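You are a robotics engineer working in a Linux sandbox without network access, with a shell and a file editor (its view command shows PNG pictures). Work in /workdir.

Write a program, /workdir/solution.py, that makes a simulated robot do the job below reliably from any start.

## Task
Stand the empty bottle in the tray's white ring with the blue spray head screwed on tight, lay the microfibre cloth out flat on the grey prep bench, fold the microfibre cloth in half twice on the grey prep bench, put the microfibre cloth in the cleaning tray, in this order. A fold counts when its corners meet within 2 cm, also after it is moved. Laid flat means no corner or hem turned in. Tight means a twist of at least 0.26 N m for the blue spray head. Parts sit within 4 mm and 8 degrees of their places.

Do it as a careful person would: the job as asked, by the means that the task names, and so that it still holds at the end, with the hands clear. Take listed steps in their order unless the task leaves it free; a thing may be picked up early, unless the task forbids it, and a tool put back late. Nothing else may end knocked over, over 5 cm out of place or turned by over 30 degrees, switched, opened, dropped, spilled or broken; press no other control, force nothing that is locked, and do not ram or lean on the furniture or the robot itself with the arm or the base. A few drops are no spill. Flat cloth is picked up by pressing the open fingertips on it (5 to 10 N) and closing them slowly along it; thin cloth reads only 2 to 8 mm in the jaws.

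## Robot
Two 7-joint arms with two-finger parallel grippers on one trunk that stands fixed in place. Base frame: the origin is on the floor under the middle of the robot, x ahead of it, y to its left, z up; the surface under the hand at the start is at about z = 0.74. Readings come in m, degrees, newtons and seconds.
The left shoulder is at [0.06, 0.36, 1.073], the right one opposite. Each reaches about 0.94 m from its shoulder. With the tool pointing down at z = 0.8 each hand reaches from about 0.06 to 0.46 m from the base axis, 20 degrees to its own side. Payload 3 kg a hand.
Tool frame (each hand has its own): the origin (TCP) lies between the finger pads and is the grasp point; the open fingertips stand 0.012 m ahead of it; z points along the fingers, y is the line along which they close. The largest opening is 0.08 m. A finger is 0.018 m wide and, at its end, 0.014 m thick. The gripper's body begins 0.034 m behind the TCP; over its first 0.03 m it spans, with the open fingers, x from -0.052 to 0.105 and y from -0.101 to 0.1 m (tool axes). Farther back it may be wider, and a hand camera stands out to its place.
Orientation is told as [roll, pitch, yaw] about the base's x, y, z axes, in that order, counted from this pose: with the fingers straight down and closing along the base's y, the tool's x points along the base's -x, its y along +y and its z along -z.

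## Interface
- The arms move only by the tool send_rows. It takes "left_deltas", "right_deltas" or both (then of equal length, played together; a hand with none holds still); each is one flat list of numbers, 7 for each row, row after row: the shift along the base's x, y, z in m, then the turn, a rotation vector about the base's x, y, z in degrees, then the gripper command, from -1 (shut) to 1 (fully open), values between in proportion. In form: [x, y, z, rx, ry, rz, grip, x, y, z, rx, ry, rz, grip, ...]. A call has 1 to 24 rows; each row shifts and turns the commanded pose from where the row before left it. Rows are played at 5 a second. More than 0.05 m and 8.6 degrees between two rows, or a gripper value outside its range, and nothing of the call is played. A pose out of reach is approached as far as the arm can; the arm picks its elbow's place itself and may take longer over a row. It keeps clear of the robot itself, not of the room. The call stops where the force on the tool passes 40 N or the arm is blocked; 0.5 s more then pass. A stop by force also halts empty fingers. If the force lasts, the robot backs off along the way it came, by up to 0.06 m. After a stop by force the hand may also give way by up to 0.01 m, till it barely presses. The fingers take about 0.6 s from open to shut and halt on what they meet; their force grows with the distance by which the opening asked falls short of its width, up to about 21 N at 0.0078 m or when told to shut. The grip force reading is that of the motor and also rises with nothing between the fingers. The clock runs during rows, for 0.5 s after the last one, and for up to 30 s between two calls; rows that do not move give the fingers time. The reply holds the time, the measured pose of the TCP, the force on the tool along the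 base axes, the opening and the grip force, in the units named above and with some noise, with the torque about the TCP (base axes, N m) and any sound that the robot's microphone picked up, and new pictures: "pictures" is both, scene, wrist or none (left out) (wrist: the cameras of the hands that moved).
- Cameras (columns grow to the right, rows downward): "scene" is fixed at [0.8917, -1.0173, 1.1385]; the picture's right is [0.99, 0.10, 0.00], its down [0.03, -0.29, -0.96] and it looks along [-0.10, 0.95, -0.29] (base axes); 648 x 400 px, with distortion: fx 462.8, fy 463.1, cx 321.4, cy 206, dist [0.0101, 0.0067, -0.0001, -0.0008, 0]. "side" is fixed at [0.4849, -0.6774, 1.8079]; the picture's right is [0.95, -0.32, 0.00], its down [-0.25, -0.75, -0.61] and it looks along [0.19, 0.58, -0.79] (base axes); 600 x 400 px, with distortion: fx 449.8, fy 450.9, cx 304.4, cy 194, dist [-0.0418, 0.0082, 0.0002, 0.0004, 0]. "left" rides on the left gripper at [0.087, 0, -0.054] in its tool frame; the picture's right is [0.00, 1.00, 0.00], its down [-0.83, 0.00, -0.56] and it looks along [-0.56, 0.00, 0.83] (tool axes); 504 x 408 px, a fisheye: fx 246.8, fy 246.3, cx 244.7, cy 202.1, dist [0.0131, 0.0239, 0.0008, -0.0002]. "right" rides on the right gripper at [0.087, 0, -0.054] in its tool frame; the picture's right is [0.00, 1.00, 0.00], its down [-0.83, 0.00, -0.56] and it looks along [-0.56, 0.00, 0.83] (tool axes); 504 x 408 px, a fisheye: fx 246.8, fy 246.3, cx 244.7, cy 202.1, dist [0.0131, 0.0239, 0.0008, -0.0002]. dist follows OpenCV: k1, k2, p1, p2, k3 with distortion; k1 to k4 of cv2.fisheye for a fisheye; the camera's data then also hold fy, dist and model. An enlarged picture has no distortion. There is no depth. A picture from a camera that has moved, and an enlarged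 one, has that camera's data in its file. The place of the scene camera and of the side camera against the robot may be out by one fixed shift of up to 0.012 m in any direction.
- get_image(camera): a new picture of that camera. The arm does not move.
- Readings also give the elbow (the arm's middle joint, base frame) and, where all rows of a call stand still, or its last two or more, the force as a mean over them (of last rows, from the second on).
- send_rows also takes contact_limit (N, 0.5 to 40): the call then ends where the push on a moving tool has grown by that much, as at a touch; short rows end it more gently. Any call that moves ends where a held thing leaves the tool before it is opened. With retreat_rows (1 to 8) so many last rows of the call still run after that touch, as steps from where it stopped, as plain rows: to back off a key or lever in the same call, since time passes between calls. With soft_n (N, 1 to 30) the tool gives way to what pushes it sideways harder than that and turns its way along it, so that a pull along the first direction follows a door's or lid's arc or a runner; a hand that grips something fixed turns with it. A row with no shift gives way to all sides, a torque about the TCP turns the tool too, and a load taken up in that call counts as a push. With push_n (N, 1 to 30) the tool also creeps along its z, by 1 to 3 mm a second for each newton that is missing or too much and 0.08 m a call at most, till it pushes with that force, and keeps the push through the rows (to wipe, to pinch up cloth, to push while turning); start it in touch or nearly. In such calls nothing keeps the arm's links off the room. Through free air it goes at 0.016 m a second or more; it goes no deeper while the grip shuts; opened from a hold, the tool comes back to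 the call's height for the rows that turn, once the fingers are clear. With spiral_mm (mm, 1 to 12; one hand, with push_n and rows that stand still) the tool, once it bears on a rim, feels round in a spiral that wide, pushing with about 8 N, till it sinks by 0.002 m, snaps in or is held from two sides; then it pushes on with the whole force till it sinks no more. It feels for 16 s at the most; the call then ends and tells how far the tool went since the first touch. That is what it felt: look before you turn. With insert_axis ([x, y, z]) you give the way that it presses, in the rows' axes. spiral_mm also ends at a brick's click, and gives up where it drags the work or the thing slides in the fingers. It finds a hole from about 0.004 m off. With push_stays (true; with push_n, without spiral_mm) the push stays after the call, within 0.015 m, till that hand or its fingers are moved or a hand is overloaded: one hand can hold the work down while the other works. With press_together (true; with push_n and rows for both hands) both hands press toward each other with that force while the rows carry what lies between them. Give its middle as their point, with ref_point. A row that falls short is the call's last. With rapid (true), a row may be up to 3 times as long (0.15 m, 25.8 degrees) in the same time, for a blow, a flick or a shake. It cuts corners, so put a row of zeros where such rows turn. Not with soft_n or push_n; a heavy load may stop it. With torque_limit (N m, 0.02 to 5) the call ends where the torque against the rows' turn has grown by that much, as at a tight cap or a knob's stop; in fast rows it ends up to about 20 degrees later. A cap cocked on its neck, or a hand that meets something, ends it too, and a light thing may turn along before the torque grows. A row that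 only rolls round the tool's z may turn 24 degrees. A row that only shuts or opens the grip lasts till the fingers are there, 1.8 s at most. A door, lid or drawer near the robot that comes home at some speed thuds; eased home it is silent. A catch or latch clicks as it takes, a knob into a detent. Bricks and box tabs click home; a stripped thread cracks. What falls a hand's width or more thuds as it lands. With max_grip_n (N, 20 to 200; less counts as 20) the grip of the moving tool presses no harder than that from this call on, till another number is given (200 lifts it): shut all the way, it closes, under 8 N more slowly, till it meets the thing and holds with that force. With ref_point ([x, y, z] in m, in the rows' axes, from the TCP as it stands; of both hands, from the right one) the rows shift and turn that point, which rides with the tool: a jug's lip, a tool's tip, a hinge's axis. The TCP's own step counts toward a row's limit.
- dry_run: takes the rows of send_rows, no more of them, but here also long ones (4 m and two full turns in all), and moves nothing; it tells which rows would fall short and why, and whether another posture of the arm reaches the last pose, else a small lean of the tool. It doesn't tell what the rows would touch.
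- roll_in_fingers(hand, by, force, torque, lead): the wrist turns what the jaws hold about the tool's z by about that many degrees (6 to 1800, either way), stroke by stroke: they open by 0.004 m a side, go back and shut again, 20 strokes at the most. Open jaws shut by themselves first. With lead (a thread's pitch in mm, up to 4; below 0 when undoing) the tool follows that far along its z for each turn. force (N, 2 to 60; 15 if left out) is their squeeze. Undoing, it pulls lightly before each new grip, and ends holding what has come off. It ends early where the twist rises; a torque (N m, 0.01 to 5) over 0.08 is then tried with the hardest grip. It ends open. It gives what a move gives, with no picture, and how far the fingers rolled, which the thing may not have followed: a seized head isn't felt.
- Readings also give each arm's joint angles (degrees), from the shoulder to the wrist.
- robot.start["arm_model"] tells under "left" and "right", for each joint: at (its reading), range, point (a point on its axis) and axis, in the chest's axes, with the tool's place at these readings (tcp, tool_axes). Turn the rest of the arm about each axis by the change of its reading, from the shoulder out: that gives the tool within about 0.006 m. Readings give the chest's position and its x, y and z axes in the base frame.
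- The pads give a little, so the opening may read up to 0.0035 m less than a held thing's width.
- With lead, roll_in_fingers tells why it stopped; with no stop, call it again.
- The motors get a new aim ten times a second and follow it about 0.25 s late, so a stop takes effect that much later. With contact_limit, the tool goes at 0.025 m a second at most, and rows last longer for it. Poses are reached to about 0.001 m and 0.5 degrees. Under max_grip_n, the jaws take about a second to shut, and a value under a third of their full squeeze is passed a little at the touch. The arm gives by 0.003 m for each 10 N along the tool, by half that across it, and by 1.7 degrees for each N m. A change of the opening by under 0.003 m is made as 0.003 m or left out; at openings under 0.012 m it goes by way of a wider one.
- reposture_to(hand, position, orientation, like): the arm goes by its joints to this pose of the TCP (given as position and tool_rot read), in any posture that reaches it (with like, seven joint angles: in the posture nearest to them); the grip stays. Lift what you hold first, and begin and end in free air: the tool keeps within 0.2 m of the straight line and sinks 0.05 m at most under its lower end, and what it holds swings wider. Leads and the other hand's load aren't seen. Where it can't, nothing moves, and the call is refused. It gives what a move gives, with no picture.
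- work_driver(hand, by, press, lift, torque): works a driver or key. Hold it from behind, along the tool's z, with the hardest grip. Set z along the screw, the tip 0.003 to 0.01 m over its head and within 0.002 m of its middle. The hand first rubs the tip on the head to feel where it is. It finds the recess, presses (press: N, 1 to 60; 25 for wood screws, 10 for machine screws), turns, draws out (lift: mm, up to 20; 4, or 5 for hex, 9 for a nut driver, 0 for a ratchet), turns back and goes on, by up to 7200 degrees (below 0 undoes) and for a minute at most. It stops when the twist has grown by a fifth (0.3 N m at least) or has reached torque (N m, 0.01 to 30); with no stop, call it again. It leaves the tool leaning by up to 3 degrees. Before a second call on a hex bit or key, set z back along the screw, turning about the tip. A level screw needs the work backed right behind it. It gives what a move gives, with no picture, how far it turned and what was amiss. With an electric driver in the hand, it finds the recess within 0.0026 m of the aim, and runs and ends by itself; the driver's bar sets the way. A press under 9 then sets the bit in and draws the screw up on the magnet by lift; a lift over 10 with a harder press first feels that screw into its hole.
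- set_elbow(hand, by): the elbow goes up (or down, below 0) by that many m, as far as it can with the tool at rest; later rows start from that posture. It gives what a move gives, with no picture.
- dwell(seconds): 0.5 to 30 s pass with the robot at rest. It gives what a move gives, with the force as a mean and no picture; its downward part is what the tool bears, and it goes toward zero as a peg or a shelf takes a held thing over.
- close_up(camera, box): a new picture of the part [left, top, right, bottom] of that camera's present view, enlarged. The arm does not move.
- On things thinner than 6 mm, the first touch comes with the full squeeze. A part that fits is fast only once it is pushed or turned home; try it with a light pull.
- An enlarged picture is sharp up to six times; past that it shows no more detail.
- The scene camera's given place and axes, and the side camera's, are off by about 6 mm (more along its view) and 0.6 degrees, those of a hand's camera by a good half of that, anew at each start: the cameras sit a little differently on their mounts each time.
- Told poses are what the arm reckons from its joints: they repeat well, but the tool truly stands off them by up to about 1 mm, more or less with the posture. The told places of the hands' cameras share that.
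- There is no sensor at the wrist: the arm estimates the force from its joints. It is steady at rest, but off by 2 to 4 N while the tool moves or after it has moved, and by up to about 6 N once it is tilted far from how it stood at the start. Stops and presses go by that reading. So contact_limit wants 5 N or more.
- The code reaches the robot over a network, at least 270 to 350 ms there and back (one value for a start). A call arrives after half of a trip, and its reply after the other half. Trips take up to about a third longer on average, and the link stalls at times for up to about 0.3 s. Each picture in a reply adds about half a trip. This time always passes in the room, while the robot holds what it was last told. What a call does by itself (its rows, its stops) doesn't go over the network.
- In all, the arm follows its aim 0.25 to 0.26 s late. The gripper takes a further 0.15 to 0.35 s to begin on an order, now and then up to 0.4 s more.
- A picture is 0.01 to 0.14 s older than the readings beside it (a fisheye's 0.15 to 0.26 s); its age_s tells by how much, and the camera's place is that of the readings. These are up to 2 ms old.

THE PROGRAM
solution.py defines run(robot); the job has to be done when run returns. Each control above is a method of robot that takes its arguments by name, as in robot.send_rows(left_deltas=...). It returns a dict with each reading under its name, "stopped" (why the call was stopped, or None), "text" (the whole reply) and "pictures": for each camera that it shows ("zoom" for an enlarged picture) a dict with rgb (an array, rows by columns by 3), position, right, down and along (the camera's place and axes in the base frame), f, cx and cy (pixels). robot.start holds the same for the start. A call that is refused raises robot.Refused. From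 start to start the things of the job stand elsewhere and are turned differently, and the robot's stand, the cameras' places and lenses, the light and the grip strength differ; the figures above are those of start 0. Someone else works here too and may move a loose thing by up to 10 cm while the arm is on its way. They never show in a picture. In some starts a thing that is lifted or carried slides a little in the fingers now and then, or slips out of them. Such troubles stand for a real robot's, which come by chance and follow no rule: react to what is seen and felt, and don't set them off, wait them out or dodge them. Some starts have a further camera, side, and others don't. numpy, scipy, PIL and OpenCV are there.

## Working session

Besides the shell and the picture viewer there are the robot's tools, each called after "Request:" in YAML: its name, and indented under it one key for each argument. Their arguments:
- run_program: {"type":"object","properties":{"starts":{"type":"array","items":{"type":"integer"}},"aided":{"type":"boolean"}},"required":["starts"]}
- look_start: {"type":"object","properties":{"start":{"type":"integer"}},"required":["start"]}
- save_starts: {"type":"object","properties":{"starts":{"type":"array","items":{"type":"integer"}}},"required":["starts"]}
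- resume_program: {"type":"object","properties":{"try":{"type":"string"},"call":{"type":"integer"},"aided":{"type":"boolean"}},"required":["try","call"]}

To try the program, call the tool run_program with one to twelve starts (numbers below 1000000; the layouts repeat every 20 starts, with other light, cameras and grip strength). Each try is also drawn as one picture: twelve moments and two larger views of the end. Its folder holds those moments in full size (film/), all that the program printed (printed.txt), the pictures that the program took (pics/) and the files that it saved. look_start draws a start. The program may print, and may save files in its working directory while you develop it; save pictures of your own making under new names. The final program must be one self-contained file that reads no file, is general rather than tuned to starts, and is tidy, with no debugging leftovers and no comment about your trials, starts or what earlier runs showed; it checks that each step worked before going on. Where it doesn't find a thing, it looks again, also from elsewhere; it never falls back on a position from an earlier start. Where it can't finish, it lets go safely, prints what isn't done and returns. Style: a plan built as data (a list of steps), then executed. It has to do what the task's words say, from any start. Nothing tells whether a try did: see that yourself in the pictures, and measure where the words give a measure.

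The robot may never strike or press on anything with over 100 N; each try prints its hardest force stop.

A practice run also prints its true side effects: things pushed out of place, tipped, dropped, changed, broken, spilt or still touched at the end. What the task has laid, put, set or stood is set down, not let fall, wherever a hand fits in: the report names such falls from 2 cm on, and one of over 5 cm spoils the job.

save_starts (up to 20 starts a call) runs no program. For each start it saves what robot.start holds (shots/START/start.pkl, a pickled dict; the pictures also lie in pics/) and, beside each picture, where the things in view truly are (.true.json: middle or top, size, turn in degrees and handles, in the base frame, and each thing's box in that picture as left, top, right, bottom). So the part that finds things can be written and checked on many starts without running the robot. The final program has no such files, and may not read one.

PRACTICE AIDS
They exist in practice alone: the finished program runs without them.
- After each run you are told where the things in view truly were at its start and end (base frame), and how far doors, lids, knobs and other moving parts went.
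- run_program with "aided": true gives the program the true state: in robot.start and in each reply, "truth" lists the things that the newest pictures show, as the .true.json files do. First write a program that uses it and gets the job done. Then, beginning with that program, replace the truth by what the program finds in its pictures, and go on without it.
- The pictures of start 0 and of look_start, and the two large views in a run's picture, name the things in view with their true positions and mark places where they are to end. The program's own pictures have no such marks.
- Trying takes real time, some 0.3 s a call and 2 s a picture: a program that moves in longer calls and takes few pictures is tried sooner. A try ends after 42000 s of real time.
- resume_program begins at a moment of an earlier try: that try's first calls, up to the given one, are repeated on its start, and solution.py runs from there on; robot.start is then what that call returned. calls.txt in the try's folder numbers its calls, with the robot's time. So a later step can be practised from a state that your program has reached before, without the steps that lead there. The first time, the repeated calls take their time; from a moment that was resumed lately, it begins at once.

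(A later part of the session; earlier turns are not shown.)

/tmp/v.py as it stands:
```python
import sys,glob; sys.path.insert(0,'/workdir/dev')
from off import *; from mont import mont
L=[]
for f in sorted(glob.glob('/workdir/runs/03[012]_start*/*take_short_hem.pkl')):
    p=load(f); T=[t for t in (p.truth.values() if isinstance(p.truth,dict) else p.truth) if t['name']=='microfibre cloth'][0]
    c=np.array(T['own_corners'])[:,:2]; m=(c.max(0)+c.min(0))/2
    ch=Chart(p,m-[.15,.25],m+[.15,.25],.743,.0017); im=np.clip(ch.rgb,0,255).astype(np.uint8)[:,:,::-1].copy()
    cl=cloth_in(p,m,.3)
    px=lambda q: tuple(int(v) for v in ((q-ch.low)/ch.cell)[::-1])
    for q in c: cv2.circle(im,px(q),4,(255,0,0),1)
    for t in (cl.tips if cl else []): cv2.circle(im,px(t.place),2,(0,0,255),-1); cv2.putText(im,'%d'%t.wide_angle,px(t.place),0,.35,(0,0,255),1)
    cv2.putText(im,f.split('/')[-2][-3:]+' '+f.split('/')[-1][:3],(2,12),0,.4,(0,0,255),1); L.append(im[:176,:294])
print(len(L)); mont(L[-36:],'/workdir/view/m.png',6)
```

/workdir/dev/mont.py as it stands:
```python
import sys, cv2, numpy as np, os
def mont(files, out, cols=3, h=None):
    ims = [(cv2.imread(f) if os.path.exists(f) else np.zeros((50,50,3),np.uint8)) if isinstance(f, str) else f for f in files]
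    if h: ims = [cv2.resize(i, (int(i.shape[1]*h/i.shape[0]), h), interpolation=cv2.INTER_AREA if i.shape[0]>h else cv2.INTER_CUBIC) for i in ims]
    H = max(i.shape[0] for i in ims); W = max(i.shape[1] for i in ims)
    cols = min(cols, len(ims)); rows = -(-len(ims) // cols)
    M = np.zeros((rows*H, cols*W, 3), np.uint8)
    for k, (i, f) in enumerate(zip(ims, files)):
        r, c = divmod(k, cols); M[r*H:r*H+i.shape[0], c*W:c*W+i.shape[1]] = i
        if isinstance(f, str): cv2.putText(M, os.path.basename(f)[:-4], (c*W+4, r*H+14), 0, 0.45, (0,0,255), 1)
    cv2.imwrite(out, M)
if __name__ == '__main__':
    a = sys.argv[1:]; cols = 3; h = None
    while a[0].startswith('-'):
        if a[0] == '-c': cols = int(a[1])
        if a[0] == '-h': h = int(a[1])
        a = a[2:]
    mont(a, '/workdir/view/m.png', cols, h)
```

```bash
cd /workdir; cat dev/hook.py; echo -----; cat dev/v.py; echo -----; cat dev/x3.py; echo -----; cat /tmp/td.py; echo ----; cat dev/ed.py; cat dev/build.py
```

```text
# ================= development logging
import os, pickle, sys, traceback
_S = int(os.getcwd().split('start')[-1]) if 'start' in os.getcwd() else 0
_truth = {}; _n = [0]; _job = [None]
def _log(*a):
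    with open('log.txt', 'a') as f: print(*a, file=f)
def _mm(v): return '(' + ' '.join('%d' % round(x * 1000) for x in v) + ')'
def _state(b):
    for t in b.readings.get('truth') or []: _truth[t['name']] = t
    r = b.readings; out = []
    for h in HANDS: out.append('%s%s y%d w%.1f' % (h[0].upper(), _mm(b.place(h)), yaw_of(h, b.place(h), b.frame(h)), b.width(h) * 1000))
    if 'bottle' not in b.posts:
        out.append('T%.2f/%.2f' % (r['left_torque'][2], r['right_torque'][2]))
        for k, n in (('b', 'empty spray bottle'), ('h', 'blue spray head')):
            if n in _truth: t = _truth[n]; out.append('%s%s y%d t%d' % (k, _mm(t['centre']), t['yaw'], t['tilt']))
    elif 'microfibre cloth' in _truth:
        t = _truth['microfibre cloth']; out.append(' '.join(_mm(np.array(c) - [0, 0, .74]) for c in t['own_corners']) + ' %s top%d' % (t['lies_open'], t['top_z'] * 1000 - 740))
    return ' '.join(out)
def _who():
    return '/'.join([f.name for f in traceback.extract_stack() if f.filename == __file__ and not f.name.startswith(('_', '<')) and f.name not in ('run', 'move_both', 'sight', 'travel')][-2:])
_move, _picture, _init = Body.move, Body.picture, Job.__init__
def _jinit(self, robot): _init(self, robot); _job[0] = self
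def _mv(self, *a, **k):
    try: return _move(self, *a, **k)
    finally:
        r = self.readings
        ex = [l[:160] for l in r['text'].split('\n') if not l.startswith(('time', 'left_', 'right_', 'left j', 'right j', 'chest', 'taken'))]
        _log('%.0f' % r['time'], _who(), _state(self), *ex)
def _pic(self, camera, box=None):
    p = _picture(self, camera, box); r = self.readings; _n[0] += 1; name = '%03d_%s' % (_n[0], _who().split('/')[-1]); st = _state(self)
    pickle.dump({'pic': r['pictures'][camera if box is None else 'zoom'], 'truth': list(_truth.values()), 'cam': camera, 'mount': self.mounts[camera].error if camera in self.mounts else None,
                 'read': {k: v for k, v in r.items() if k not in ('pictures', 'arm_model')}}, open(name + '.pkl', 'wb'))
    cv2.imwrite(name + '.jpg', r['pictures'][camera if box is None else 'zoom']['rgb'][:, :, ::-1])
    if box is None: _log('%.0f' % r['time'], 'PIC', name, camera)
    return p
Body.move, Body.picture, Job.__init__ = _mv, _pic, _jinit
def _wrap(name, show):
    f = globals()[name]
    def _g(*a, **k):
        v = f(*a, **k); _log('   >', name, show(v)); return v
    globals()[name] = _g
_wrap('fit_pose', lambda v: '%s %s %.2f' % (np.round(v[0][:3] * 1000, 1), np.round(v[0][3:], 1), v[1] * 1000)) if 0 else None
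_wrap('see_head', lambda v: '%s %s' % (np.round(v[:3] * 1000, 1), np.round(v[3:], 1)))
_wrap('head_in_hand', lambda v: '%s %s' % (np.round(v[:3] * 1000, 1), np.round(v[3:], 1)))
_wrap('see_bottle', lambda v: np.round(v * 1000, 1)); _wrap('fit_ring', lambda v: np.round(v * 1000, 1)); _wrap('corner_in', _mm); _wrap('cinch', lambda v: '%.2f' % v)
_wrap('see_cloth', lambda c: 'd%.0f b%.0f s%.2f gaps%s corners %s' % (c.depth * 1000, c.breadth * 1000, c.spread, _mm(np.linalg.norm(c.corners - c.box, axis=1)), ' '.join(map(_mm, c.corners))))
def _gaps():
    c = np.array(_truth['microfibre cloth']['own_corners']); D = c[:, None] - c[None]
    return np.linalg.norm(D[..., :2], axis=-1) * 1000, np.linalg.norm(D, axis=-1) * 1000
def _step(s):
    def _do(job):
        _log('==', s.what)
        try: s.do(job)
        except Exception as e: _log('!!', repr(e)); raise
        t = job.body.readings['time']
        if 'microfibre cloth' in _truth:
            h, d = _gaps()
            if s.do is lay_flat: print('flat t%d open %s' % (t, _truth['microfibre cloth']['lies_open']))
            if s.do is fold_once: print('fold1', np.sort(h, 1)[:, 1].round().astype(int)[[0, 2]], np.sort(d, 1)[:, 1].max().round())
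            if s.do in (fold_again, stow_cloth): print(s.do.__name__, 't%d xy %d 3d %d' % (t, h.max(), d.max()))
    _do.__name__ = s.do.__name__
    return _do
_dos = {s.do: _step(s) for s in PLAN}
PLAN[:] = [s._replace(do=_dos[s.do], again_from=_dos[s.again_from]) for s in PLAN]
-----

_CAP, _CYCLES = 740, 2
def _variant(n):
    global HEM_PINCH, FOLD_END, FOLD_SHORT, FOLD_SHIFT, EDGE_PINCH, REFOLD_TILT, STOW_HEIGHT
    v = ((_S // 2 + n) % 2, (_S // 4 + n) % 3, (_S + n) % 2)
    HEM_PINCH, FOLD_END, FOLD_SHORT, FOLD_SHIFT = [(Pinch(0.008, 0.04, 0.757, 6, 3), 0.01, -0.0015, 0.010), (Pinch(0.025, 0.038, 0.757, 7, 0), 0.018, 0.013, 0.008)][v[0]]
    EDGE_PINCH, REFOLD_TILT = [(Pinch(0.012, 0.046, 0.757, 8, 10, -180), 25), (Pinch(0.012, 0.046, 0.757, 8, 10, -180), 0), (Pinch(0.012, 0.046, 0.757, 8, 7, -180), 25)][v[1]]
    STOW_HEIGHT = [0.805, 0.825][v[2]]
    return v
-----

# ================= parallel experiment
def _rel(job, tag):
    _state(job.body); c = np.array(_truth['microfibre cloth']['own_corners']); c[:, 2] -= .74
    h, d = _gaps(); away, across = job.cloth.away, job.cloth.across
    if away[0] < 0.7: away, across = np.array([1., 0]), np.array([0, 1.])
    R = np.array([[*away, 0], [*across, 0], [0, 0, 1]]); c = c[_order[0]] @ R.T
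    if tag.startswith('f1'): s = ' '.join(_mm([*(c[a] - c[b])[:2], c[a][2], c[b][2]]) for a, b in ((1, 0), (3, 2)))
    else: s = 'z%d ' % round(c[0][2] * 1000) + ' '.join(_mm([*(c[a] - c[0])[:2], c[a][2]]) for a in (1, 3, 2)) + ' xy %d 3d %d' % (h.max(), d.max())
    _log('##', tag, 't%d' % job.body.readings['time'], s, 'top%d' % (_truth['microfibre cloth']['top_z'] * 1000 - 740), 'd%.0f b%.0f a%.0f' % (job.cloth.depth * 1000, job.cloth.breadth * 1000, bearing(job.cloth.away)))
_order = [None]; _cycle = [0]
def _note_order(job):
    _state(job.body); c = np.array(_truth['microfibre cloth']['own_corners'])[:, :2]
    _order[0] = [int(np.argmin(np.linalg.norm(c - job.cloth.corners[k], axis=1))) for k in (3, 1, 2, 0)]   # far right, near right, far left, near left
def _zoom(job, hand, point, half):
    p = job.body.picture(hand); job.body.picture(hand, p.box_round(p.pixels(np.array([point + d for d in ([half, half, 0], [-half, -half, 0], [half, -half, 0], [-half, half, 0])]))))
def _views(job, k, ways):
    corner = job.cloth.box[k] + 0.01 * ((job.cloth.across if k % 2 else -job.cloth.across) - job.cloth.away)
    for d, h, yaw in ways:
        with suppress(Trouble):
            job.body.travel(left=overlooking('left', corner + d, h, yaw)); _zoom(job, 'left', at(corner, 0.75), 0.035)
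def _around(i, before, tag, after=lambda job: 0):
    s = PLAN[i]
    def _do(job):
        before(job)
        try: s.do(job)
        except Exception: _rel(job, tag + ' FAILED'); raise
        _rel(job, tag); after(job)
    PLAN[i] = s._replace(do=_do)
def _b1(job):
    v = _variant(_cycle[0]); _cycle[0] += 1
    _note_order(job); _log('## flat t%d' % job.body.readings['time'], _truth['microfibre cloth']['lies_open'], v)
_slide = slide_beside_tray
def slide_beside_tray(job):
    _slide(job); _rel(job, 'slid')
def _a1(job):
    _views(job, 3, [((0, 0), 0.22, -90)]); _views(job, 2, [((0, 0), 0.22, -90)])
def _a2(job):
    _views(job, 3, [((0, 0), 0.22, -90)])
    if _cycle[0] % 2 == _S % 2: return
    b, c = job.body, job.cloth
    for by, tw in [((0.008, 0), (-0.008, 0)), ((0, 6), (0, -6)), ((-0.008, 0), (0.008, 0))][_S // 2 % 3]:
        spot = c.box[2] - 0.06 * c.away - 0.022 * c.across
        with suppress(Trouble):
            b.travel(left=leaning('left', at(spot, 0.83), 0, opening=0.0))
            b.move(left=[To(at(spot, 0.80)), To(at(spot, 0.775), rows=2), wait(2), To(at(spot + by * c.across + tw / 750 * c.away, 0.775), rows=2), wait(2), To(at(spot + by * c.across + tw / 750 * c.away, 0.85))])
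            b.picture('left'); _rel(job, 'rolled y%d x%d' % (by * 1000, tw / .75))
    see_cloth(job, c.middle, 0.28)
def _a3(job):
    _views(job, 3, [((-0.02, -0.02), 0.24, -20)])
_i = len(PLAN) - 4
_around(_i, _b1, 'f1', _a1); _around(_i + 1, lambda job: 0, 'f2', _a2); _around(_i + 2, lambda job: 0, 'tray', _a3)
PLAN[-1:-1] = PLAN[_i - 1:-1] * (_CYCLES - 1)
_mv0 = Body.move
class _Late(BaseException): pass
def _mv1(self, *a, **k):
    if self.readings['time'] > _CAP: raise _Late
    return _mv0(self, *a, **k)
Body.move = _mv1
_run = run
def run(robot):
    try: _run(robot)
    except _Late: print('time cap')
-----
import sys; sys.path.insert(0,'/workdir/dev')
from off import *; from zs import *
CELL=0.00025
def strip(p, origin, outward, along, z, n_out, n_al):
    o=np.arange(*n_out,CELL); a=np.arange(*n_al,CELL)
    pts=origin+o[None,:,None]*outward+a[:,None,None]*along
    return p.colours(p.pixels(np.concatenate([pts,np.full(pts.shape[:2]+(1,),z)],-1))),o,a
def hems(p, origin, outward, along, span, z):
    rgb,o,a=strip(p,origin,outward,along,z,(-0.045,0.008),span)
    L=np.log(rgb[...,:2].mean(-1)+5); Y=yellow(rgb)
    k=np.zeros(41); k[20-11:20-1]=1/10; k[20-24:20-15]=-1/9
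    k2=np.zeros(41); k2[20-8:20-2]=1/6; k2[20:20+4]=-1/4
    k=np.r_[np.zeros(0),k]; 
    kin=np.zeros(61); kin[30-11:30-2]=1/9; kin[30-24:30-15]=-1/9
    kout=np.zeros(61); kout[30-8:30-2]=1/6; kout[30:30+4]=-1/4
    A=cv2.filter2D(L,-1,kin[None]); B=np.where(np.roll(Y,-3,1),cv2.filter2D(L,-1,kout[None]),0.1)
    ok=np.roll(Y,4,1)
    best=[]
    for sl in np.arange(-.3,.31,.02):
        M=np.float32([[1,sl,-sl*len(a)/2],[0,1,0]]); W=lambda X:cv2.warpAffine(X.astype(np.float32),M,X.shape[::-1],flags=cv2.INTER_LINEAR|cv2.WARP_INVERSE_MAP)
        best.append((np.clip(W(A*ok),-.1,.12).mean(0),np.clip(W(B*ok),-.1,.12).mean(0)))
    best=np.array(best); S=np.minimum(best[:,0],best[:,1]*1.0+0.02); s=S.max(0); j=S.argmax(0)
    pk=[i for i in range(30,len(s)) if s[i]==s[max(i-9,0):i+10].max() and s[i]>0.012]
    return [(round(o[i]*1000,1),round(best[j[i],0,i]*100,1),round(best[j[i],1,i]*100,1),round(-.3+.02*j[i],2)) for i in pk]
if __name__=='__main__':
  for st,k,f in zooms('033'):
    p=load(f+'.pkl')
    if p.fisheye or (st=='f1' and k==0): continue
    c=np.array(p.truth['microfibre cloth']['own_corners']); c=c[np.linalg.norm(c[:,:2]-p.position[:2],axis=1)<.08]
    ov=load([g for g in sorted(glob.glob(f[:-4]+'*see_cloth.pkl')) if g<f][-1]); cl=cloth_in(ov,c.mean(0)[:2],.3); A,C=cl.away,cl.across*(-1 if st=='f2' else 1)
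    top=c[np.argmin(c[:,:2]@C)]
    K=A*(c[:,:2]@A).max()+C*(c[:,:2]@C).max()
    print(st,f[14:],'side',((top[:2]-K)@C*1000).round(),*[tuple(map(float,h)) for h in hems(p,K,C,A,(-.04,-.018),.755)],'| far',((top[:2]-K)@A*1000).round(),*[tuple(map(float,h)) for h in hems(p,top[:2]+A*((K-top[:2])@A),A,C,(-.024,-.006),.755)])
----
A,B,C,D,E_,F=['/workdir/src/'+n for n in ('a_geom.py','b_see.py','c_body.py','d_bottle.py','e_cloth.py','f_plan.py')]
def sub(path, old, new, count=1):
    s=open(path).read(); assert old in s, (path, old[:70]); open(path,'w').write(s.replace(old,new,count))
def between(path, start, end, new):
    s=open(path).read(); a=s.index(start); b=s.index(end,a+1) if end else len(s); open(path,'w').write(s[:a]+new+s[b:])
import sys, glob
parts=[open(f).read() for f in sorted(glob.glob('/workdir/src/[a-z]_*.py'))]
open('/workdir/dev/core.py','w').write(''.join(parts))
if len(sys.argv)>1:
    open('/workdir/solution.py','w').write(''.join(parts)+''.join(open(f).read() for f in sys.argv[1:] if f!='clean'))
```

```bash
cd /workdir; grep -H '^##' runs/033_start*/log.txt | sed 's/runs\/033_start//; s/\/log.txt:##//' | grep -v rolled | head -110
```

```text
156 flat t333 1.0 (0, 0, 0)
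156 f1 t380 (-3 -11 20 2) (0 -11 14 7) top20 d166 b271 a1
156 f2 t408 z2 (-2 -9 13) (7 -6 13) (6 7 17) xy 17 3d 18 top39 d175 b138 a1
156 slid t445 z2 (-2 -8 11) (6 -5 12) (6 8 16) xy 17 3d 18 top33 d175 b138 a-2
156 tray t467 z6 (-4 -2 15) (4 1 17) (7 13 19) xy 18 3d 19 top36 d187 b143 a0
156 flat t727 1.0 (1, 1, 1)
157 flat t293 1.0 (0, 0, 1)
157 f1 t322 (-3 -11 12 2) (-2 -9 15 2) top20 d167 b268 a5
157 f2 t353 z2 (-4 -7 9) (-1 -9 13) (2 7 21) xy 16 3d 20 top35 d175 b138 a5
157 slid t375 z2 (-4 -7 8) (-1 -10 12) (2 6 20) xy 16 3d 19 top33 d175 b137 a-3
157 tray t396 z6 (-3 0 12) (0 -3 16) (5 13 22) xy 16 3d 21 top37 d186 b140 a-0
159 flat t313 1.0 (1, 0, 1)
159 f1 t339 (-12 -7 5 3) (-2 -12 7 3) top25 d168 b271 a3
159 f2 FAILED t424 z3 (-12 -4 6) (-6 251 6) (-1 252 2) xy 257 3d 257 top25 d169 b266 a2
159 flat t560 1.0 (0, 1, 0)
159 f1 t593 (1 -13 22 8) (9 -7 18 8) top25 d170 b270 a2
159 f2 t624 z2 (5 -10 6) (9 -7 8) (-1 6 13) xy 17 3d 18 top43 d171 b135 a4
159 slid t660 z2 (6 -11 6) (8 -8 8) (0 6 13) xy 17 3d 19 top38 d172 b136 a-3
159 tray t682 z8 (2 -4 12) (6 0 13) (-1 13 17) xy 17 3d 17 top42 d184 b141 a-4
160 flat t359 1.0 (0, 1, 0)
160 f1 t385 (-6 -13 4 6) (11 -15 19 7) top25 d171 b270 a4
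160 f2 t413 z2 (-8 -12 3) (11 -2 5) (-1 2 16) xy 20 3d 20 top43 d179 b140 a7
160 slid t449 z2 (-8 -13 3) (11 -2 5) (-1 2 16) xy 21 3d 22 top41 d178 b140 a-4
160 tray t472 z6 (-11 -11 8) (8 1 9) (-1 8 19) xy 22 3d 24 top44 d187 b147 a-4
161 flat t434 0.98 (0, 1, 1)
161 f1 t459 (1 -12 12 7) (10 -11 19 9) top27 d170 b271 a-1
161 f2 t515 z3 (1 -8 7) (7 -4 5) (-9 8 16) xy 20 3d 22 top45 d177 b136 a1
161 slid t533 z3 (0 -9 7) (7 -5 4) (-6 8 16) xy 18 3d 21 top39 d176 b135 a-3
161 tray t554 z9 (0 -1 13) (8 5 9) (1 21 19) xy 22 3d 23 top42 d185 b145 a6
161 flat t717 1.0 (1, 2, 0)
162 flat t384 1.0 (1, 1, 0)
162 f1 t410 (-5 -12 5 2) (12 -11 15 14) top19 d170 b271 a1
162 f2 t438 z2 (-7 -11 6) (3 1 7) (-4 6 12) xy 17 3d 18 top42 d173 b138 a3
162 slid t472 z2 (-7 -10 5) (3 1 7) (-2 7 12) xy 17 3d 19 top37 d174 b139 a-3
162 tray t494 z6 (-10 -2 11) (2 8 11) (-1 18 15) xy 21 3d 22 top37 d182 b141 a-8
163 flat t327 1.0 (1, 1, 1)
163 f1 t354 (-4 -8 9 2) (3 -7 16 8) top19 d169 b270 a3
163 f2 t433 z2 (-5 -5 8) (6 6 14) (7 19 20) xy 26 3d 29 top32 d179 b137 a3
163 slid t453 z2 (-5 -5 7) (7 4 13) (7 17 19) xy 25 3d 28 top29 d180 b137 a-2
163 tray FAILED t475 z6 (-4 1 11) (9 16 18) (14 35 21) xy 38 3d 40 top36 d193 b149 a0
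163 flat t649 1.0 (0, 2, 0)
163 f1 t678 (2 -12 16 4) (7 -5 20 8) top23 d170 b271 a4
163 f2 t711 z2 (5 -10 7) (9 -1 9) (-1 13 15) xy 24 3d 25 top39 d175 b137 a3
164 flat t380 1.0 (0, 2, 0)
164 f1 t407 (-16 -12 12 2) (6 -12 19 11) top21 d168 b268 a-3
164 f2 t435 z2 (-14 -10 8) (5 -4 8) (-8 10 23) xy 19 3d 24 top34 d174 b137 a-2
164 slid t471 z2 (-14 -10 8) (5 -4 7) (-7 10 19) xy 21 3d 23 top32 d174 b137 a-3
164 tray t493 z6 (-10 -3 13) (9 2 10) (4 21 20) xy 28 3d 29 top38 d189 b146 a-3
165 flat t317 1.0 (0, 2, 1)
165 f1 t343 (-4 -11 8 7) (10 -13 18 5) top24 d171 b269 a2
165 f2 t376 z2 (-8 -8 3) (4 6 16) (-5 11 21) xy 20 3d 26 top42 d176 b139 a5
165 slid t399 z2 (-7 -9 3) (5 4 16) (-4 11 21) xy 20 3d 27 top36 d175 b138 a-3
165 tray t420 z6 (-8 -9 8) (6 3 18) (0 16 22) xy 26 3d 30 top44 d184 b148 a-10
166 flat t449 1.0 (1, 2, 0)
166 f1 t484 (-9 -9 2 4) (5 -16 9 3) top29 d169 b270 a3
166 f2 t511 z2 (-9 -8 2) (6 -3 16) (5 10 18) xy 22 3d 27 top43 d176 b139 a5
166 slid t548 z2 (-8 -10 2) (5 -5 14) (5 8 18) xy 22 3d 27 top37 d176 b138 a-3
166 tray t570 z6 (-9 -5 8) (9 6 15) (10 18 20) xy 28 3d 31 top43 d189 b145 a-5
167 flat t367 1.0 (1, 2, 1)
167 f1 t396 (-11 -12 3 7) (-2 -10 8 2) top25 d168 b271 a6
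167 f2 t450 z2 (-12 -7 4) (4 -16 12) (11 -5 14) xy 22 3d 24 top39 d184 b143 a11
167 slid t470 z2 (-12 -8 4) (4 -18 10) (11 -6 12) xy 22 3d 24 top37 d183 b142 a-3
167 tray t492 z7 (-11 0 9) (3 -10 16) (13 7 16) xy 24 3d 25 top41 d195 b149 a4
```

```bash
cd /workdir; cat /tmp/f1.py; python /tmp/f1.py 033; cat /tmp/f2.py; python /tmp/f2.py 033; cat dev/off.py dev/zs.py dev/st2.py
```

```text
import sys; sys.path.insert(0,'/workdir/dev')
from st2 import *
for d in sorted(glob.glob('/workdir/runs/%s_start*'%sys.argv[1])):
    seq=[]
    for tag,fn,t,L,R,w,c in lines(d):
        if tag=='flat' and fn in('close_on_cloth','fold_once','release_cloth'): seq.append((fn,L,R,w,c))
        elif tag!='flat' and len(seq)>=5:
            b=seq[-5][4]; s=''
            for name,k,j,h in (('R',1,0,2),('L',2,3,1)):
                s+=' | %s B:'%name+' '.join('%d'%(q[4][j]-b[j])[0] for q in seq[-4:])+' zB%d'%b[j][2]+' len%d'%np.linalg.norm(b[j]-b[k])+' over %d est %d'%((seq[-1][4][k]-seq[-2][h])[0],333-np.linalg.norm((seq[-3][4][j]-seq[-4][h])[:2]*[1,1])+1)+' end-Btop %d'%(seq[-2][h]-seq[-3][4][j])[0]+' T-B%s'%f((seq[-1][4][k]-seq[-1][4][j])[:2])
            print(d[-3:],'a%.0f'%np.degrees(np.arctan2(*(b[0]-b[1])[1::-1])),s); seq=[]
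156 a-1  | R B:0 1 16 18 zB10 len313 over 27 est 28 end-Btop -13 T-B(-3 -11) | L B:0 -1 5 3 zB13 len333 over 9 est 15 end-Btop -5 T-B(0 -11)
157 a4  | R B:-13 -13 1 2 zB2 len333 over 34 est 24 end-Btop -21 T-B(-2 -11) | L B:-15 -15 -14 -14 zB2 len333 over 29 est 25 end-Btop -29 T-B(-1 -9)
159 a0  | R B:-15 -15 -5 -5 zB3 len332 over 55 est 42 end-Btop -57 T-B(-12 -8) | L B:-15 -15 -17 -17 zB4 len334 over 58 est 40 end-Btop -61 T-B(-1 -12)
159 a3  | R B:-13 -13 -4 -3 zB11 len334 over 29 est 26 end-Btop -17 T-B(2 -13) | L B:-11 -11 -13 -12 zB10 len329 over 30 est 27 end-Btop -22 T-B(9 -7)
160 a1  | R B:-15 -15 0 0 zB6 len331 over 30 est 24 end-Btop -20 T-B(-5 -13) | L B:-19 -19 -21 -17 zB16 len330 over 25 est 29 end-Btop -11 T-B(12 -14)
161 a1  | R B:-9 -12 -3 -2 zB9 len332 over 23 est 22 end-Btop -12 T-B(1 -12) | L B:-11 -9 -8 -8 zB11 len331 over 26 est 19 end-Btop -15 T-B(10 -11)
162 a-1  | R B:-13 -13 4 5 zB12 len333 over 52 est 38 end-Btop -39 T-B(-5 -12) | L B:-16 -16 -20 -17 zB16 len328 over 54 est 46 end-Btop -43 T-B(12 -11)
163 a3  | R B:-14 -14 -9 -9 zB3 len333 over 53 est 40 end-Btop -52 T-B(-4 -8) | L B:-15 -15 -15 -14 zB10 len333 over 53 est 38 end-Btop -49 T-B(3 -7)
163 a1  | R B:-13 -13 9 11 zB20 len331 over 28 est 23 end-Btop -1 T-B(3 -12) | L B:-17 -17 -19 -18 zB13 len331 over 26 est 27 end-Btop -20 T-B(7 -5)
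164 a2  | R B:-17 -17 -10 -20 zB2 len334 over 4 est 26 end-Btop -24 T-B(-17 -11) | L B:-15 -15 -12 -9 zB13 len330 over 29 est 25 end-Btop -18 T-B(5 -12)
165 a1  | R B:-17 -17 -1 -1 zB7 len333 over 29 est 23 end-Btop -17 T-B(-4 -11) | L B:-17 -17 -19 -17 zB12 len331 over 27 est 26 end-Btop -17 T-B(10 -13)
166 a-0  | R B:-17 -17 -3 -3 zB5 len334 over 51 est 38 end-Btop -46 T-B(-9 -9) | L B:-16 -16 -19 -19 zB7 len334 over 53 est 39 end-Btop -50 T-B(6 -16)
167 a2  | R B:-15 -15 -3 -3 zB8 len331 over 53 est 42 end-Btop -51 T-B(-10 -13) | L B:-16 -16 -21 -21 zB5 len333 over 52 est 39 end-Btop -58 T-B(-1 -10)
import sys; sys.path.insert(0,'/workdir/dev')
from st2 import *
for d in sorted(glob.glob('/workdir/runs/%s_start*'%sys.argv[1])):
    seq=[]
    for tag,fn,t,L,R,w,c in lines(d):
        if tag=='f1' and fn in('close_on_cloth','lift_left_end','fold_again','release_cloth'): seq.append((fn,L,w,c))
        elif seq and tag!='f1':
            if seq[-2][0]=='fold_again':
                q=seq[-5:]; b=q[0][3]
                print(d[-3:],len(seq),'BR',*[f((x[3][0]-b[0])[:2]) for x in q[1:]],'| BL-tcp pre',f(b[3]-q[0][1]*[1,1,0]),'pin',f(q[1][3][3]-q[1][1]*[1,1,0]),'end',f(q[3][3][3]-q[3][1]*[1,1,0]),'rel',f(q[4][3][3]-q[3][1]*[1,1,0]),'| tcp-BRtop',f((q[3][1]-q[2][3][0])[:2]),'BL-BR',f((q[4][3][3]-q[4][3][0])[:2]))
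            seq=[]
156 5 BR (0 2) (0 2) (3 -7) (3 -7) | BL-tcp pre (71 13 7) pin (67 15 9) end (71 5 19) rel (71 5 17) | tcp-BRtop (-62 -7) BL-BR (6 7)
157 5 BR (0 2) (0 2) (2 -7) (2 -7) | BL-tcp pre (67 16 2) pin (65 17 4) end (66 8 22) rel (67 9 21) | tcp-BRtop (-64 -11) BL-BR (1 7)
159 5 BR (0 2) (0 2) (2 -6) (2 -8) | BL-tcp pre (62 10 8) pin (60 15 11) end (57 -8 26) rel (64 -11 13) | tcp-BRtop (-63 7) BL-BR (-1 6)
160 5 BR (0 2) (0 2) (2 -3) (2 -3) | BL-tcp pre (62 16 7) pin (60 18 7) end (63 4 17) rel (64 4 16) | tcp-BRtop (-63 -7) BL-BR (-1 2)
161 10 BR (0 0) (0 0) (0 -5) (1 -6) | BL-tcp pre (60 14 7) pin (55 11 6) end (54 1 23) rel (55 -2 16) | tcp-BRtop (-63 4) BL-BR (-9 8)
162 5 BR (0 3) (-1 3) (0 -4) (1 -2) | BL-tcp pre (59 11 14) pin (56 14 16) end (59 -9 24) rel (63 -6 12) | tcp-BRtop (-65 7) BL-BR (-4 6)
163 15 BR (0 -1) (0 -1) (0 -8) (0 -8) | BL-tcp pre (70 24 9) pin (65 18 10) end (73 4 19) rel (73 5 20) | tcp-BRtop (-67 7) BL-BR (6 19)
163 5 BR (2 17) (2 17) (2 15) (2 15) | BL-tcp pre (66 9 8) pin (51 26 14) end (57 1 28) rel (62 -2 15) | tcp-BRtop (-64 13) BL-BR (-2 13)
164 5 BR (6 20) (6 20) (8 15) (8 15) | BL-tcp pre (69 8 11) pin (47 23 17) end (52 4 50) rel (60 -13 23) | tcp-BRtop (-66 18) BL-BR (-8 10)
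165 5 BR (-2 16) (-2 16) (-1 15) (0 15) | BL-tcp pre (64 14 5) pin (50 23 8) end (46 10 51) rel (68 -4 21) | tcp-BRtop (-72 14) BL-BR (-6 11)
166 5 BR (0 9) (0 9) (1 5) (1 5) | BL-tcp pre (68 14 3) pin (61 22 2) end (69 11 26) rel (70 9 18) | tcp-BRtop (-65 -3) BL-BR (4 10)
167 10 BR (1 10) (1 10) (1 9) (2 9) | BL-tcp pre (70 24 2) pin (61 35 2) end (62 28 49) rel (79 -6 14) | tcp-BRtop (-66 2) BL-BR (12 -3)
import sys; sys.path.insert(0,'/workdir/src'); sys.path.insert(0,'/workdir/dev')
from core import *
import pickle, glob, os
from mont import mont
np.set_printoptions(suppress=True, linewidth=200)
def load(f,cam=None,P=Picture):
    d=pickle.load(open(f,'rb')); p=P(cam or d['cam'],d['pic']); p.truth={t['name']:t for t in d['truth'] or []}; p.read=d['read']
    if d.get('mount') is not None: p.remount(d['mount'])
    return p
ST=(2,3,15,16,17,18,19)
import glob,sys,os,re,pickle
# zooms by stage
def zooms(run):
    out=[]
    for d in sorted(glob.glob('/workdir/runs/%s_start*'%run)):
        stage=None;k=0
        for l in open(d+'/log.txt'):
            if l.startswith('##'): stage=l.split()[1];k=0
            m=re.search(r'PIC (\d+)_ left',l)
            if m and stage in('f1','f2','tray') and os.path.exists('%s/%03d_.jpg'%(d,int(m.group(1))+1)):
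                out.append((stage,k,'%s/%03d_'%(d,int(m.group(1))+1)));k+=1
    return out
import sys,re,glob,numpy as np
def lines(d):
    """yields (tag, func, time, L, R, widths, corners[BR,TR,TL,BL])"""
    order=None; last=None; tag=None
    for l in open(d+'/log.txt'):
        m=re.findall(r'\((-?\d+) (-?\d+) (-?\d+)\)',l)
        if l.startswith('##'):
            tag=l.split()[1]
            if tag=='flat':
                c=last; far=np.argsort(c[:,0])[2:]; near=np.argsort(c[:,0])[:2]; far=far[np.argsort(c[far,1])]; near=near[np.argsort(c[near,1])]
                order=[far[0],near[0],near[1],far[1]]
        elif len(m)==6 and l[0].isdigit() and ' b(' not in l:
            a=np.array(m,int); last=a[2:]
            if order is not None: yield tag,l.split()[1].split('/')[-1],int(l.split()[0]),a[0],a[1],re.findall(r'w([\d.]+)',l)[:2],last[order]
f=lambda v:'(%s)'%' '.join('%d'%x for x in v)
if __name__=='__main__':
  for d in sorted(glob.glob('/workdir/runs/%s_start*'%sys.argv[1])):
    out=[];b0=None
    for tag,fn,t,L,R,w,c in lines(d):
        if tag=='f1' and fn in('close_on_cloth','lift_left_end','fold_again','release_cloth'):
            if b0 is None: b0=c[0]
            out.append('%s%s w%s'%(fn[0],f(c[2]-c[3]),w[0])+(' B-L%s'%f(c[3][:2]-L[:2]) if fn[0] in 'fr' else '')+(' BR%s'%f((c[0]-b0)[:2]) if fn[0]=='r' else ''))
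        elif out and tag!='f1': print(d[-3:],*out); out=[]; b0=None
```

```bash
cd /workdir; for s in 159 160 162 157; do echo == $s; awk '/## f1/{c=""; on=1} on{c=c"\n"$0} /## f2 t/{print c; exit}' runs/033_start$s/log.txt | grep -v 'PIC\|_views\|travel\|_zoom' | cut -c1-200 | tail -14; done
```

```text
== 159

## f1 t593 (1 -13 22 8) (9 -7 18 8) top25 d170 b270 a2
597 go L(700 80 883) y-90 w80.0 R(430 -360 1080) y30 w80.0 (697 394 18) (688 401 8) (705 152 8) (707 139 22) 0.51 top25 stops so far: 1, the hardest at 44 N
600 go L(690 330 882) y-90 w80.0 R(430 -360 1080) y30 w80.0 (697 394 18) (688 401 8) (705 152 8) (707 139 22) 0.51 top25 stops so far: 1, the hardest at 44 N
== fold the cloth in half again
   > corner_in (696 403)
608 pinch_cloth/close_on_cloth L(626 391 762) y-177 w46.0 R(429 -360 1080) y30 w80.0 (697 394 18) (688 401 8) (705 152 8) (707 139 22) 0.51 top25 stops so far: 1, the hardest at 44 N
612 pinch_cloth/close_on_cloth L(627 388 760) y-177 w3.8 R(429 -360 1080) y30 w80.0 (699 398 17) (687 403 11) (705 154 9) (706 144 23) 0.49 top28 stops so far: 1, the hardest at 44 N
616 fold_again/lift_left_end L(631 287 855) y-177 w3.2 R(429 -360 1080) y30 w80.0 (696 262 104) (688 298 113) (705 154 8) (706 144 23) 0.35 top114 stops so far: 1, the hardest at 44 N
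   > corner_in (706 145)
619 fold_again L(642 161 772) y-177 w3.2 R(429 -360 1080) y30 w80.0 (714 146 26) (699 153 26) (707 146 4) (711 136 11) 0.27 top50 stops so far: 1, the hardest at 44 N
622 fold_again/release_cloth L(642 162 880) y-177 w40.3 R(430 -360 1080) y30 w80.0 (716 138 8) (706 150 13) (707 144 2) (713 134 6) 0.27 top43 stops so far: 1, the hardest at 44 N
   > see_cloth d171 b135 s0.26 gaps(10 3 8 4) corners (541 252) (548 128) (700 270) (716 140)
## f2 t624 z2 (5 -10 6) (9 -7 8) (-1 6 13) xy 17 3d 18 top43 d171 b135 a4
== 160

## f1 t385 (-6 -13 4 6) (11 -15 19 7) top25 d171 b270 a4
388 go L(691 -27 881) y-89 w79.7 R(430 -360 1077) y30 w79.9 (711 34 6) (706 21 4) (696 275 19) (684 289 7) 0.52 top25 stops so far: 1, the hardest at 43 N
392 go L(688 213 882) y-89 w79.7 R(430 -360 1077) y30 w79.9 (711 34 6) (706 21 4) (696 275 19) (684 289 7) 0.52 top25 stops so far: 1, the hardest at 43 N
== fold the cloth in half again
   > corner_in (692 287)
399 pinch_cloth/close_on_cloth L(622 273 761) y-176 w45.7 R(430 -360 1077) y30 w79.9 (711 34 6) (706 21 4) (696 275 19) (684 289 7) 0.52 top25 stops so far: 1, the hardest at 43 N
402 pinch_cloth/close_on_cloth L(623 272 757) y-176 w7.5 R(430 -361 1077) y30 w79.9 (711 36 5) (706 24 4) (697 278 18) (683 290 7) 0.5 top23 stops so far: 1, the hardest at 43 N
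405 fold_again/lift_left_end L(629 168 856) y-176 w3.6 R(430 -361 1077) y30 w79.9 (711 36 6) (706 24 5) (700 146 91) (689 161 98) 0.34 top113 stops so far: 1, the hardest at 43 N
   > corner_in (713 21)
408 fold_again L(648 29 771) y-176 w3.6 R(430 -360 1077) y30 w79.9 (713 31 2) (707 18 3) (724 29 7) (711 33 17) 0.28 top54 stops so far: 1, the hardest at 43 N
411 fold_again/release_cloth L(648 29 882) y-176 w39.6 R(430 -360 1077) y30 w79.9 (713 31 2) (707 18 3) (724 30 5) (712 33 16) 0.28 top43 stops so far: 1, the hardest at 43 N
   > see_cloth d179 b140 s0.28 gaps(10 14 8 11) corners (536 129) (548 13) (701 157) (721 31)
## f2 t413 z2 (-8 -12 3) (11 -2 5) (-1 2 16) xy 20 3d 20 top43 d179 b140 a7
== 162

## f1 t410 (-5 -12 5 2) (12 -11 15 14) top19 d170 b271 a1
414 go L(711 29 881) y-89 w80.0 R(429 -360 1076) y29 w80.0 (714 342 15) (702 353 14) (725 100 2) (720 88 5) 0.52 top19
417 go L(705 280 881) y-89 w80.0 R(429 -361 1076) y29 w80.0 (714 342 15) (702 353 14) (725 100 2) (720 88 5) 0.52 top19
== fold the cloth in half again
   > corner_in (713 353)
424 pinch_cloth/close_on_cloth L(643 342 760) y-178 w46.0 R(429 -360 1076) y29 w80.0 (714 342 15) (702 353 14) (725 100 2) (720 88 5) 0.52 top19
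428 pinch_cloth/close_on_cloth L(644 341 758) y-178 w6.7 R(429 -361 1076) y29 w80.0 (713 346 17) (700 355 16) (725 103 2) (719 93 6) 0.51 top22
430 fold_again/lift_left_end L(645 237 855) y-178 w3.2 R(429 -361 1076) y29 w80.0 (711 212 105) (702 231 107) (724 103 2) (719 93 6) 0.36 top115
   > corner_in (723 95)
433 fold_again L(659 110 772) y-178 w3.2 R(429 -361 1076) y29 w80.0 (728 97 14) (718 101 24) (725 96 2) (719 86 6) 0.27 top48
436 fold_again/release_cloth L(660 110 881) y-178 w40.3 R(429 -361 1076) y29 w80.0 (729 99 7) (722 104 12) (726 98 2) (720 87 6) 0.27 top42
   > see_cloth d173 b138 s0.27 gaps(6 10 4 10) corners (552 213) (559 91) (721 226) (723 96)
## f2 t438 z2 (-7 -11 6) (3 1 7) (-4 6 12) xy 17 3d 18 top42 d173 b138 a3
== 157

## f1 t322 (-3 -11 12 2) (-2 -9 15 2) top20 d167 b268 a5
325 go L(664 -62 880) y-89 w80.0 R(430 -360 1078) y29 w80.0 (704 -25 12) (706 -14 2) (682 234 2) (681 225 15) 0.51 top20
329 go L(674 161 880) y-89 w80.0 R(430 -360 1078) y29 w80.0 (704 -25 12) (706 -14 2) (682 234 2) (681 225 15) 0.51 top20
== fold the cloth in half again
   > corner_in (684 234)
338 pinch_cloth/close_on_cloth L(615 218 760) y-175 w46.1 R(430 -361 1078) y29 w80.0 (704 -25 12) (706 -14 2) (682 234 2) (681 225 15) 0.51 top20
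342 pinch_cloth/close_on_cloth L(615 219 757) y-174 w7.0 R(429 -361 1078) y29 w80.0 (703 -21 13) (706 -12 2) (680 236 4) (679 230 18) 0.51 top20
344 fold_again/lift_left_end L(624 115 856) y-174 w3.8 R(429 -361 1078) y29 w80.0 (703 -20 13) (706 -12 2) (688 137 108) (685 95 111) 0.34 top118
   > corner_in (706 -25)
347 fold_again L(642 -23 776) y-174 w3.8 R(430 -361 1078) y29 w80.0 (704 -28 13) (708 -21 2) (708 -15 22) (706 -30 22) 0.27 top46
350 fold_again/release_cloth L(644 -36 883) y-174 w39.7 R(430 -361 1078) y29 w80.0 (705 -28 9) (708 -21 2) (709 -14 21) (708 -30 13) 0.27 top35
   > see_cloth d175 b138 s0.27 gaps(6 9 5 9) corners (534 86) (543 -39) (700 102) (708 -30)
## f2 t353 z2 (-4 -7 9) (-1 -9 13) (2 7 21) xy 16 3d 20 top35 d175 b138 a5
```

```bash
cd /workdir; python /tmp/td.py | cut -c1-250; cat /tmp/z.py
```

```text
f1 033_start156/071_ side -11.0 (-30.0, 2.0, -0.6000000238418579, 0.18) (-25.7, 3.0, -0.699999988079071, 0.28) (-18.2, 3.5, 0.10000000149011612, -0.22) (-11.0, 11.399999618530273, 11.5, -0.1) (-2.2, 10.600000381469727, 10.0, 0.0) | far -0.0 (-36.2, 3
f2 033_start156/076_ side -16.0 (-32.5, 1.5, 0.10000000149011612, -0.22) (-28.5, 1.5, 0.10000000149011612, 0.3) (-15.2, 9.600000381469727, 11.699999809265137, -0.08) (-7.7, 6.300000190734863, 1.2999999523162842, -0.1) (-1.7, 10.199999809265137, 11.60
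f1 033_start157/065_ side -9.0 (-24.7, 1.5, 0.10000000149011612, 0.14) (-10.7, 1.7000000476837158, 0.8999999761581421, 0.28) (-6.7, 10.800000190734863, 8.699999809265137, -0.12) (-0.5, 12.0, 10.300000190734863, -0.1) (-0.2, 12.0, 10.0, -0.08) (0.0, 1
f2 033_start157/070_ side -16.0 (-25.0, 2.5, 0.5, 0.1) (-14.0, 8.300000190734863, 9.300000190734863, -0.06) (-7.7, 2.0999999046325684, 2.799999952316284, -0.06) (0.3, 9.399999618530273, 9.600000381469727, -0.06) | far -0.0 (-24.5, 3.0, 1.399999976158
f1 033_start159/067_ side -12.0 (-36.2, 2.4000000953674316, 0.800000011920929, -0.3) (-11.5, 9.699999809265137, 11.300000190734863, -0.04) (-0.2, 12.0, 10.0, 0.0) | far -2.0 (-37.2, 1.399999976158142, 0.6000000238418579, 0.3) (-25.7, 4.0, 1.5, -0.3) 
f1 033_start159/094_ side -7.0 (-22.0, 1.899999976158142, -0.10000000149011612, 0.14) (-4.5, 10.100000381469727, 11.800000190734863, 0.0) (3.5, 12.0, 10.0, -0.04) | far 0.0 (-29.5, 3.799999952316284, -0.4000000059604645, 0.06) (-20.5, 2.2000000476837
f2 033_start159/099_ side -16.0 (-35.7, 2.0999999046325684, 0.4000000059604645, -0.1) (-26.0, 1.7999999523162842, -0.20000000298023224, -0.2) (-17.2, 7.099999904632568, 7.900000095367432, -0.04) (-10.7, 4.400000095367432, 2.299999952316284, 0.04) (-4
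f1 033_start160/070_ side -15.0 (-20.2, 3.700000047683716, 1.7000000476837158, -0.02) (-13.0, 10.600000381469727, 12.0, 0.02) (-7.5, 5.699999809265137, 1.600000023841858, -0.02) (-1.7, 11.0, 10.0, 0.02) | far 0.0 (-17.0, 2.0, 0.4000000059604645, -0.3
f2 033_start160/075_ side -14.0 (-31.7, 1.7000000476837158, 0.4000000059604645, 0.14) (-14.7, 10.5, 10.899999618530273, 0.0) (-7.0, 12.0, 8.600000381469727, -0.1) (-1.7, 7.599999904632568, 9.899999618530273, 0.0) | far -12.0 (-18.7, 3.5, 1.2999999523
f1 033_start161/091_ side -11.0 (-28.2, 2.200000047683716, 0.20000000298023224, -0.18) (-18.5, 1.2000000476837158, 0.20000000298023224, 0.3) (-8.2, 5.400000095367432, 12.0, 0.0) (1.8, 11.600000381469727, 10.600000381469727, -0.12) | far -0.0 (-16.0, 
f2 033_start161/099_ side -16.0 (-36.2, 2.200000047683716, 0.30000001192092896, -0.3) (-32.2, 1.5, 0.800000011920929, 0.3) (-17.7, 8.399999618530273, 11.899999618530273, 0.04) (-7.2, 3.0, 0.8999999761581421, -0.12) (-0.7, 6.400000095367432, 6.0999999
f1 033_start162/079_ side -11.0 (-28.2, 1.2999999523162842, -0.20000000298023224, 0.16) (-18.0, 2.200000047683716, 0.20000000298023224, -0.26) (-8.7, 11.800000190734863, 11.899999618530273, -0.04) (1.8, 10.399999618530273, 10.199999809265137, 0.02) |
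f2 033_start162/084_ side -17.0 (-37.0, 2.200000047683716, 1.399999976158142, -0.18) (-18.5, 7.099999904632568, 11.899999618530273, -0.06) (-10.5, 10.399999618530273, 10.300000190734863, -0.06) (-2.7, 12.0, 10.0, 0.04) | far -7.0 (-0.5, 7.30000019073
f1 033_start163/070_ side -7.0 (-4.5, 12.0, 11.800000190734863, -0.02) (1.8, 12.0, 10.0, 0.0) (2.0, 12.0, 10.0, -0.04) (2.3, 12.0, 10.0, -0.06) (2.5, 12.0, 10.0, -0.04) | far -0.0 (-23.7, 2.299999952316284, 0.20000000298023224, -0.3) (-8.5, 3.5, 0.69
f2 033_start163/081_ side -23.0 (-35.0, 1.2999999523162842, -0.20000000298023224, 0.22) (-21.7, 7.300000190734863, 12.0, -0.1) (-16.0, 7.099999904632568, 1.7000000476837158, -0.18) (-9.2, 8.100000381469727, 12.0, -0.1) (-2.0, 10.800000190734863, 9.60
f1 033_start163/105_ side -5.0 (-1.0, 9.899999618530273, 11.5, 0.0) (4.0, 7.800000190734863, 10.0, -0.02) | far -0.0 (-29.2, 4.699999809265137, -0.4000000059604645, -0.22) (-22.5, 2.700000047683716, -0.10000000149011612, -0.12) (-14.0, 3.400000095367
f2 033_start163/110_ side -23.0 (-22.2, 6.800000190734863, 12.0, -0.06) (-15.2, 5.699999809265137, 2.5999999046325684, -0.02) (-9.2, 7.900000095367432, 11.5, -0.08) (-2.5, 11.300000190734863, 9.5, -0.02) | far -10.0 (-27.5, 1.5, 0.0, 0.3) (-11.2, 4.0
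f1 033_start164/071_ side -12.0 (-9.2, 11.600000381469727, 10.699999809265137, 0.06) (-0.7, 12.0, 10.0, 0.0) (-0.5, 12.0, 10.0, -0.02) (-0.2, 12.0, 10.0, 0.0) (0.0, 12.0, 10.0, 0.02) | far 0.0 (-35.7, 2.799999952316284, 0.800000011920929, 0.22) (-18.
f2 033_start164/076_ side -19.0 (-21.2, 8.100000381469727, 11.399999618530273, 0.0) (-11.5, 2.799999952316284, 0.5, -0.3) (-3.0, 8.0, 6.5, -0.08) | far -14.0 (-13.2, 6.099999904632568, 8.0, -0.1) (-7.2, 3.700000047683716, 2.200000047683716, -0.04) (-
f1 033_start165/071_ side -13.0 (-35.0, 2.0, 0.5, -0.2) (-10.5, 6.400000095367432, 11.800000190734863, 0.0) (-1.2, 9.399999618530273, 9.899999618530273, -0.04) | far -0.0 (-33.5, 2.200000047683716, 1.100000023841858, 0.3) (-21.7, 1.2999999523162842, 
f2 033_start165/076_ side -20.0 (-23.0, 9.399999618530273, 12.0, 0.04) (-18.0, 3.200000047683716, -0.10000000149011612, -0.04) (-13.0, 10.300000190734863, 12.0, -0.08) (-8.2, 3.0, 1.0, -0.04) (-2.7, 6.900000095367432, 10.0, 0.02) | far -10.0 (-32.0, 
f1 033_start166/099_ side -16.0 (-36.2, 1.7000000476837158, 1.2000000476837158, -0.22) (-12.2, 6.900000095367432, 12.0, -0.04) (-6.2, 7.0, 3.9000000953674316, -0.02) (-0.2, 6.599999904632568, 10.0, -0.04) | far -0.0 (-26.7, 1.7000000476837158, 0.4000
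f2 033_start166/104_ side -18.0 (-17.2, 5.599999904632568, 8.300000190734863, -0.12) (-10.7, 6.199999809265137, 2.0, -0.08) (-4.0, 4.900000095367432, 12.0, -0.1) | far -1.0 (-27.0, 1.5, -0.4000000059604645, 0.3) (-9.7, 1.399999976158142, 0.2000000029
f1 033_start167/089_ side -10.0 (-35.5, 2.799999952316284, 0.800000011920929, -0.2) (-21.5, 1.7000000476837158, -0.30000001192092896, 0.16) (-11.5, 11.699999809265137, 10.800000190734863, 0.06) (-0.7, 11.399999618530273, 10.0, 0.0) | far -2.0 (-36.2,
f2 033_start167/097_ side -16.0 (-27.7, 2.0, 0.4000000059604645, 0.18) (-10.5, 8.699999809265137, 11.5, 0.0) (-5.7, 2.299999952316284, 0.4000000059604645, -0.04) (-0.5, 7.699999809265137, 9.100000381469727, 0.0) | far -11.0 (-30.0, 2.4000000953674316
import sys; sys.path.insert(0,'/workdir/dev')
from zs import *; from off import *
import cv2, numpy as np
ims=[]
for st,k,f in zooms(sys.argv[1]):
    if st!=sys.argv[2]: continue
    p=load(f+'.pkl'); im=cv2.imread(f+'.jpg'); c=np.array(p.truth['microfibre cloth']['own_corners']); 
    for q in c:
        u=p.pixels(q); cv2.circle(im,(int(u[0]),int(u[1])),3,(0,0,255),-1)
    im=cv2.resize(im,(460,460)); cv2.putText(im,f.split('start')[1],(5,20),0,.6,(0,0,255),2); ims.append(im)
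ims=ims[:12]
while len(ims)%4: ims.append(ims[0]*0)
cv2.imwrite('/workdir/view/m.png',np.vstack([np.hstack(ims[i:i+4]) for i in range(0,len(ims),4)]))
```

```bash
cd /workdir; python /tmp/z.py 033 f2
```

```text
(no output)
```

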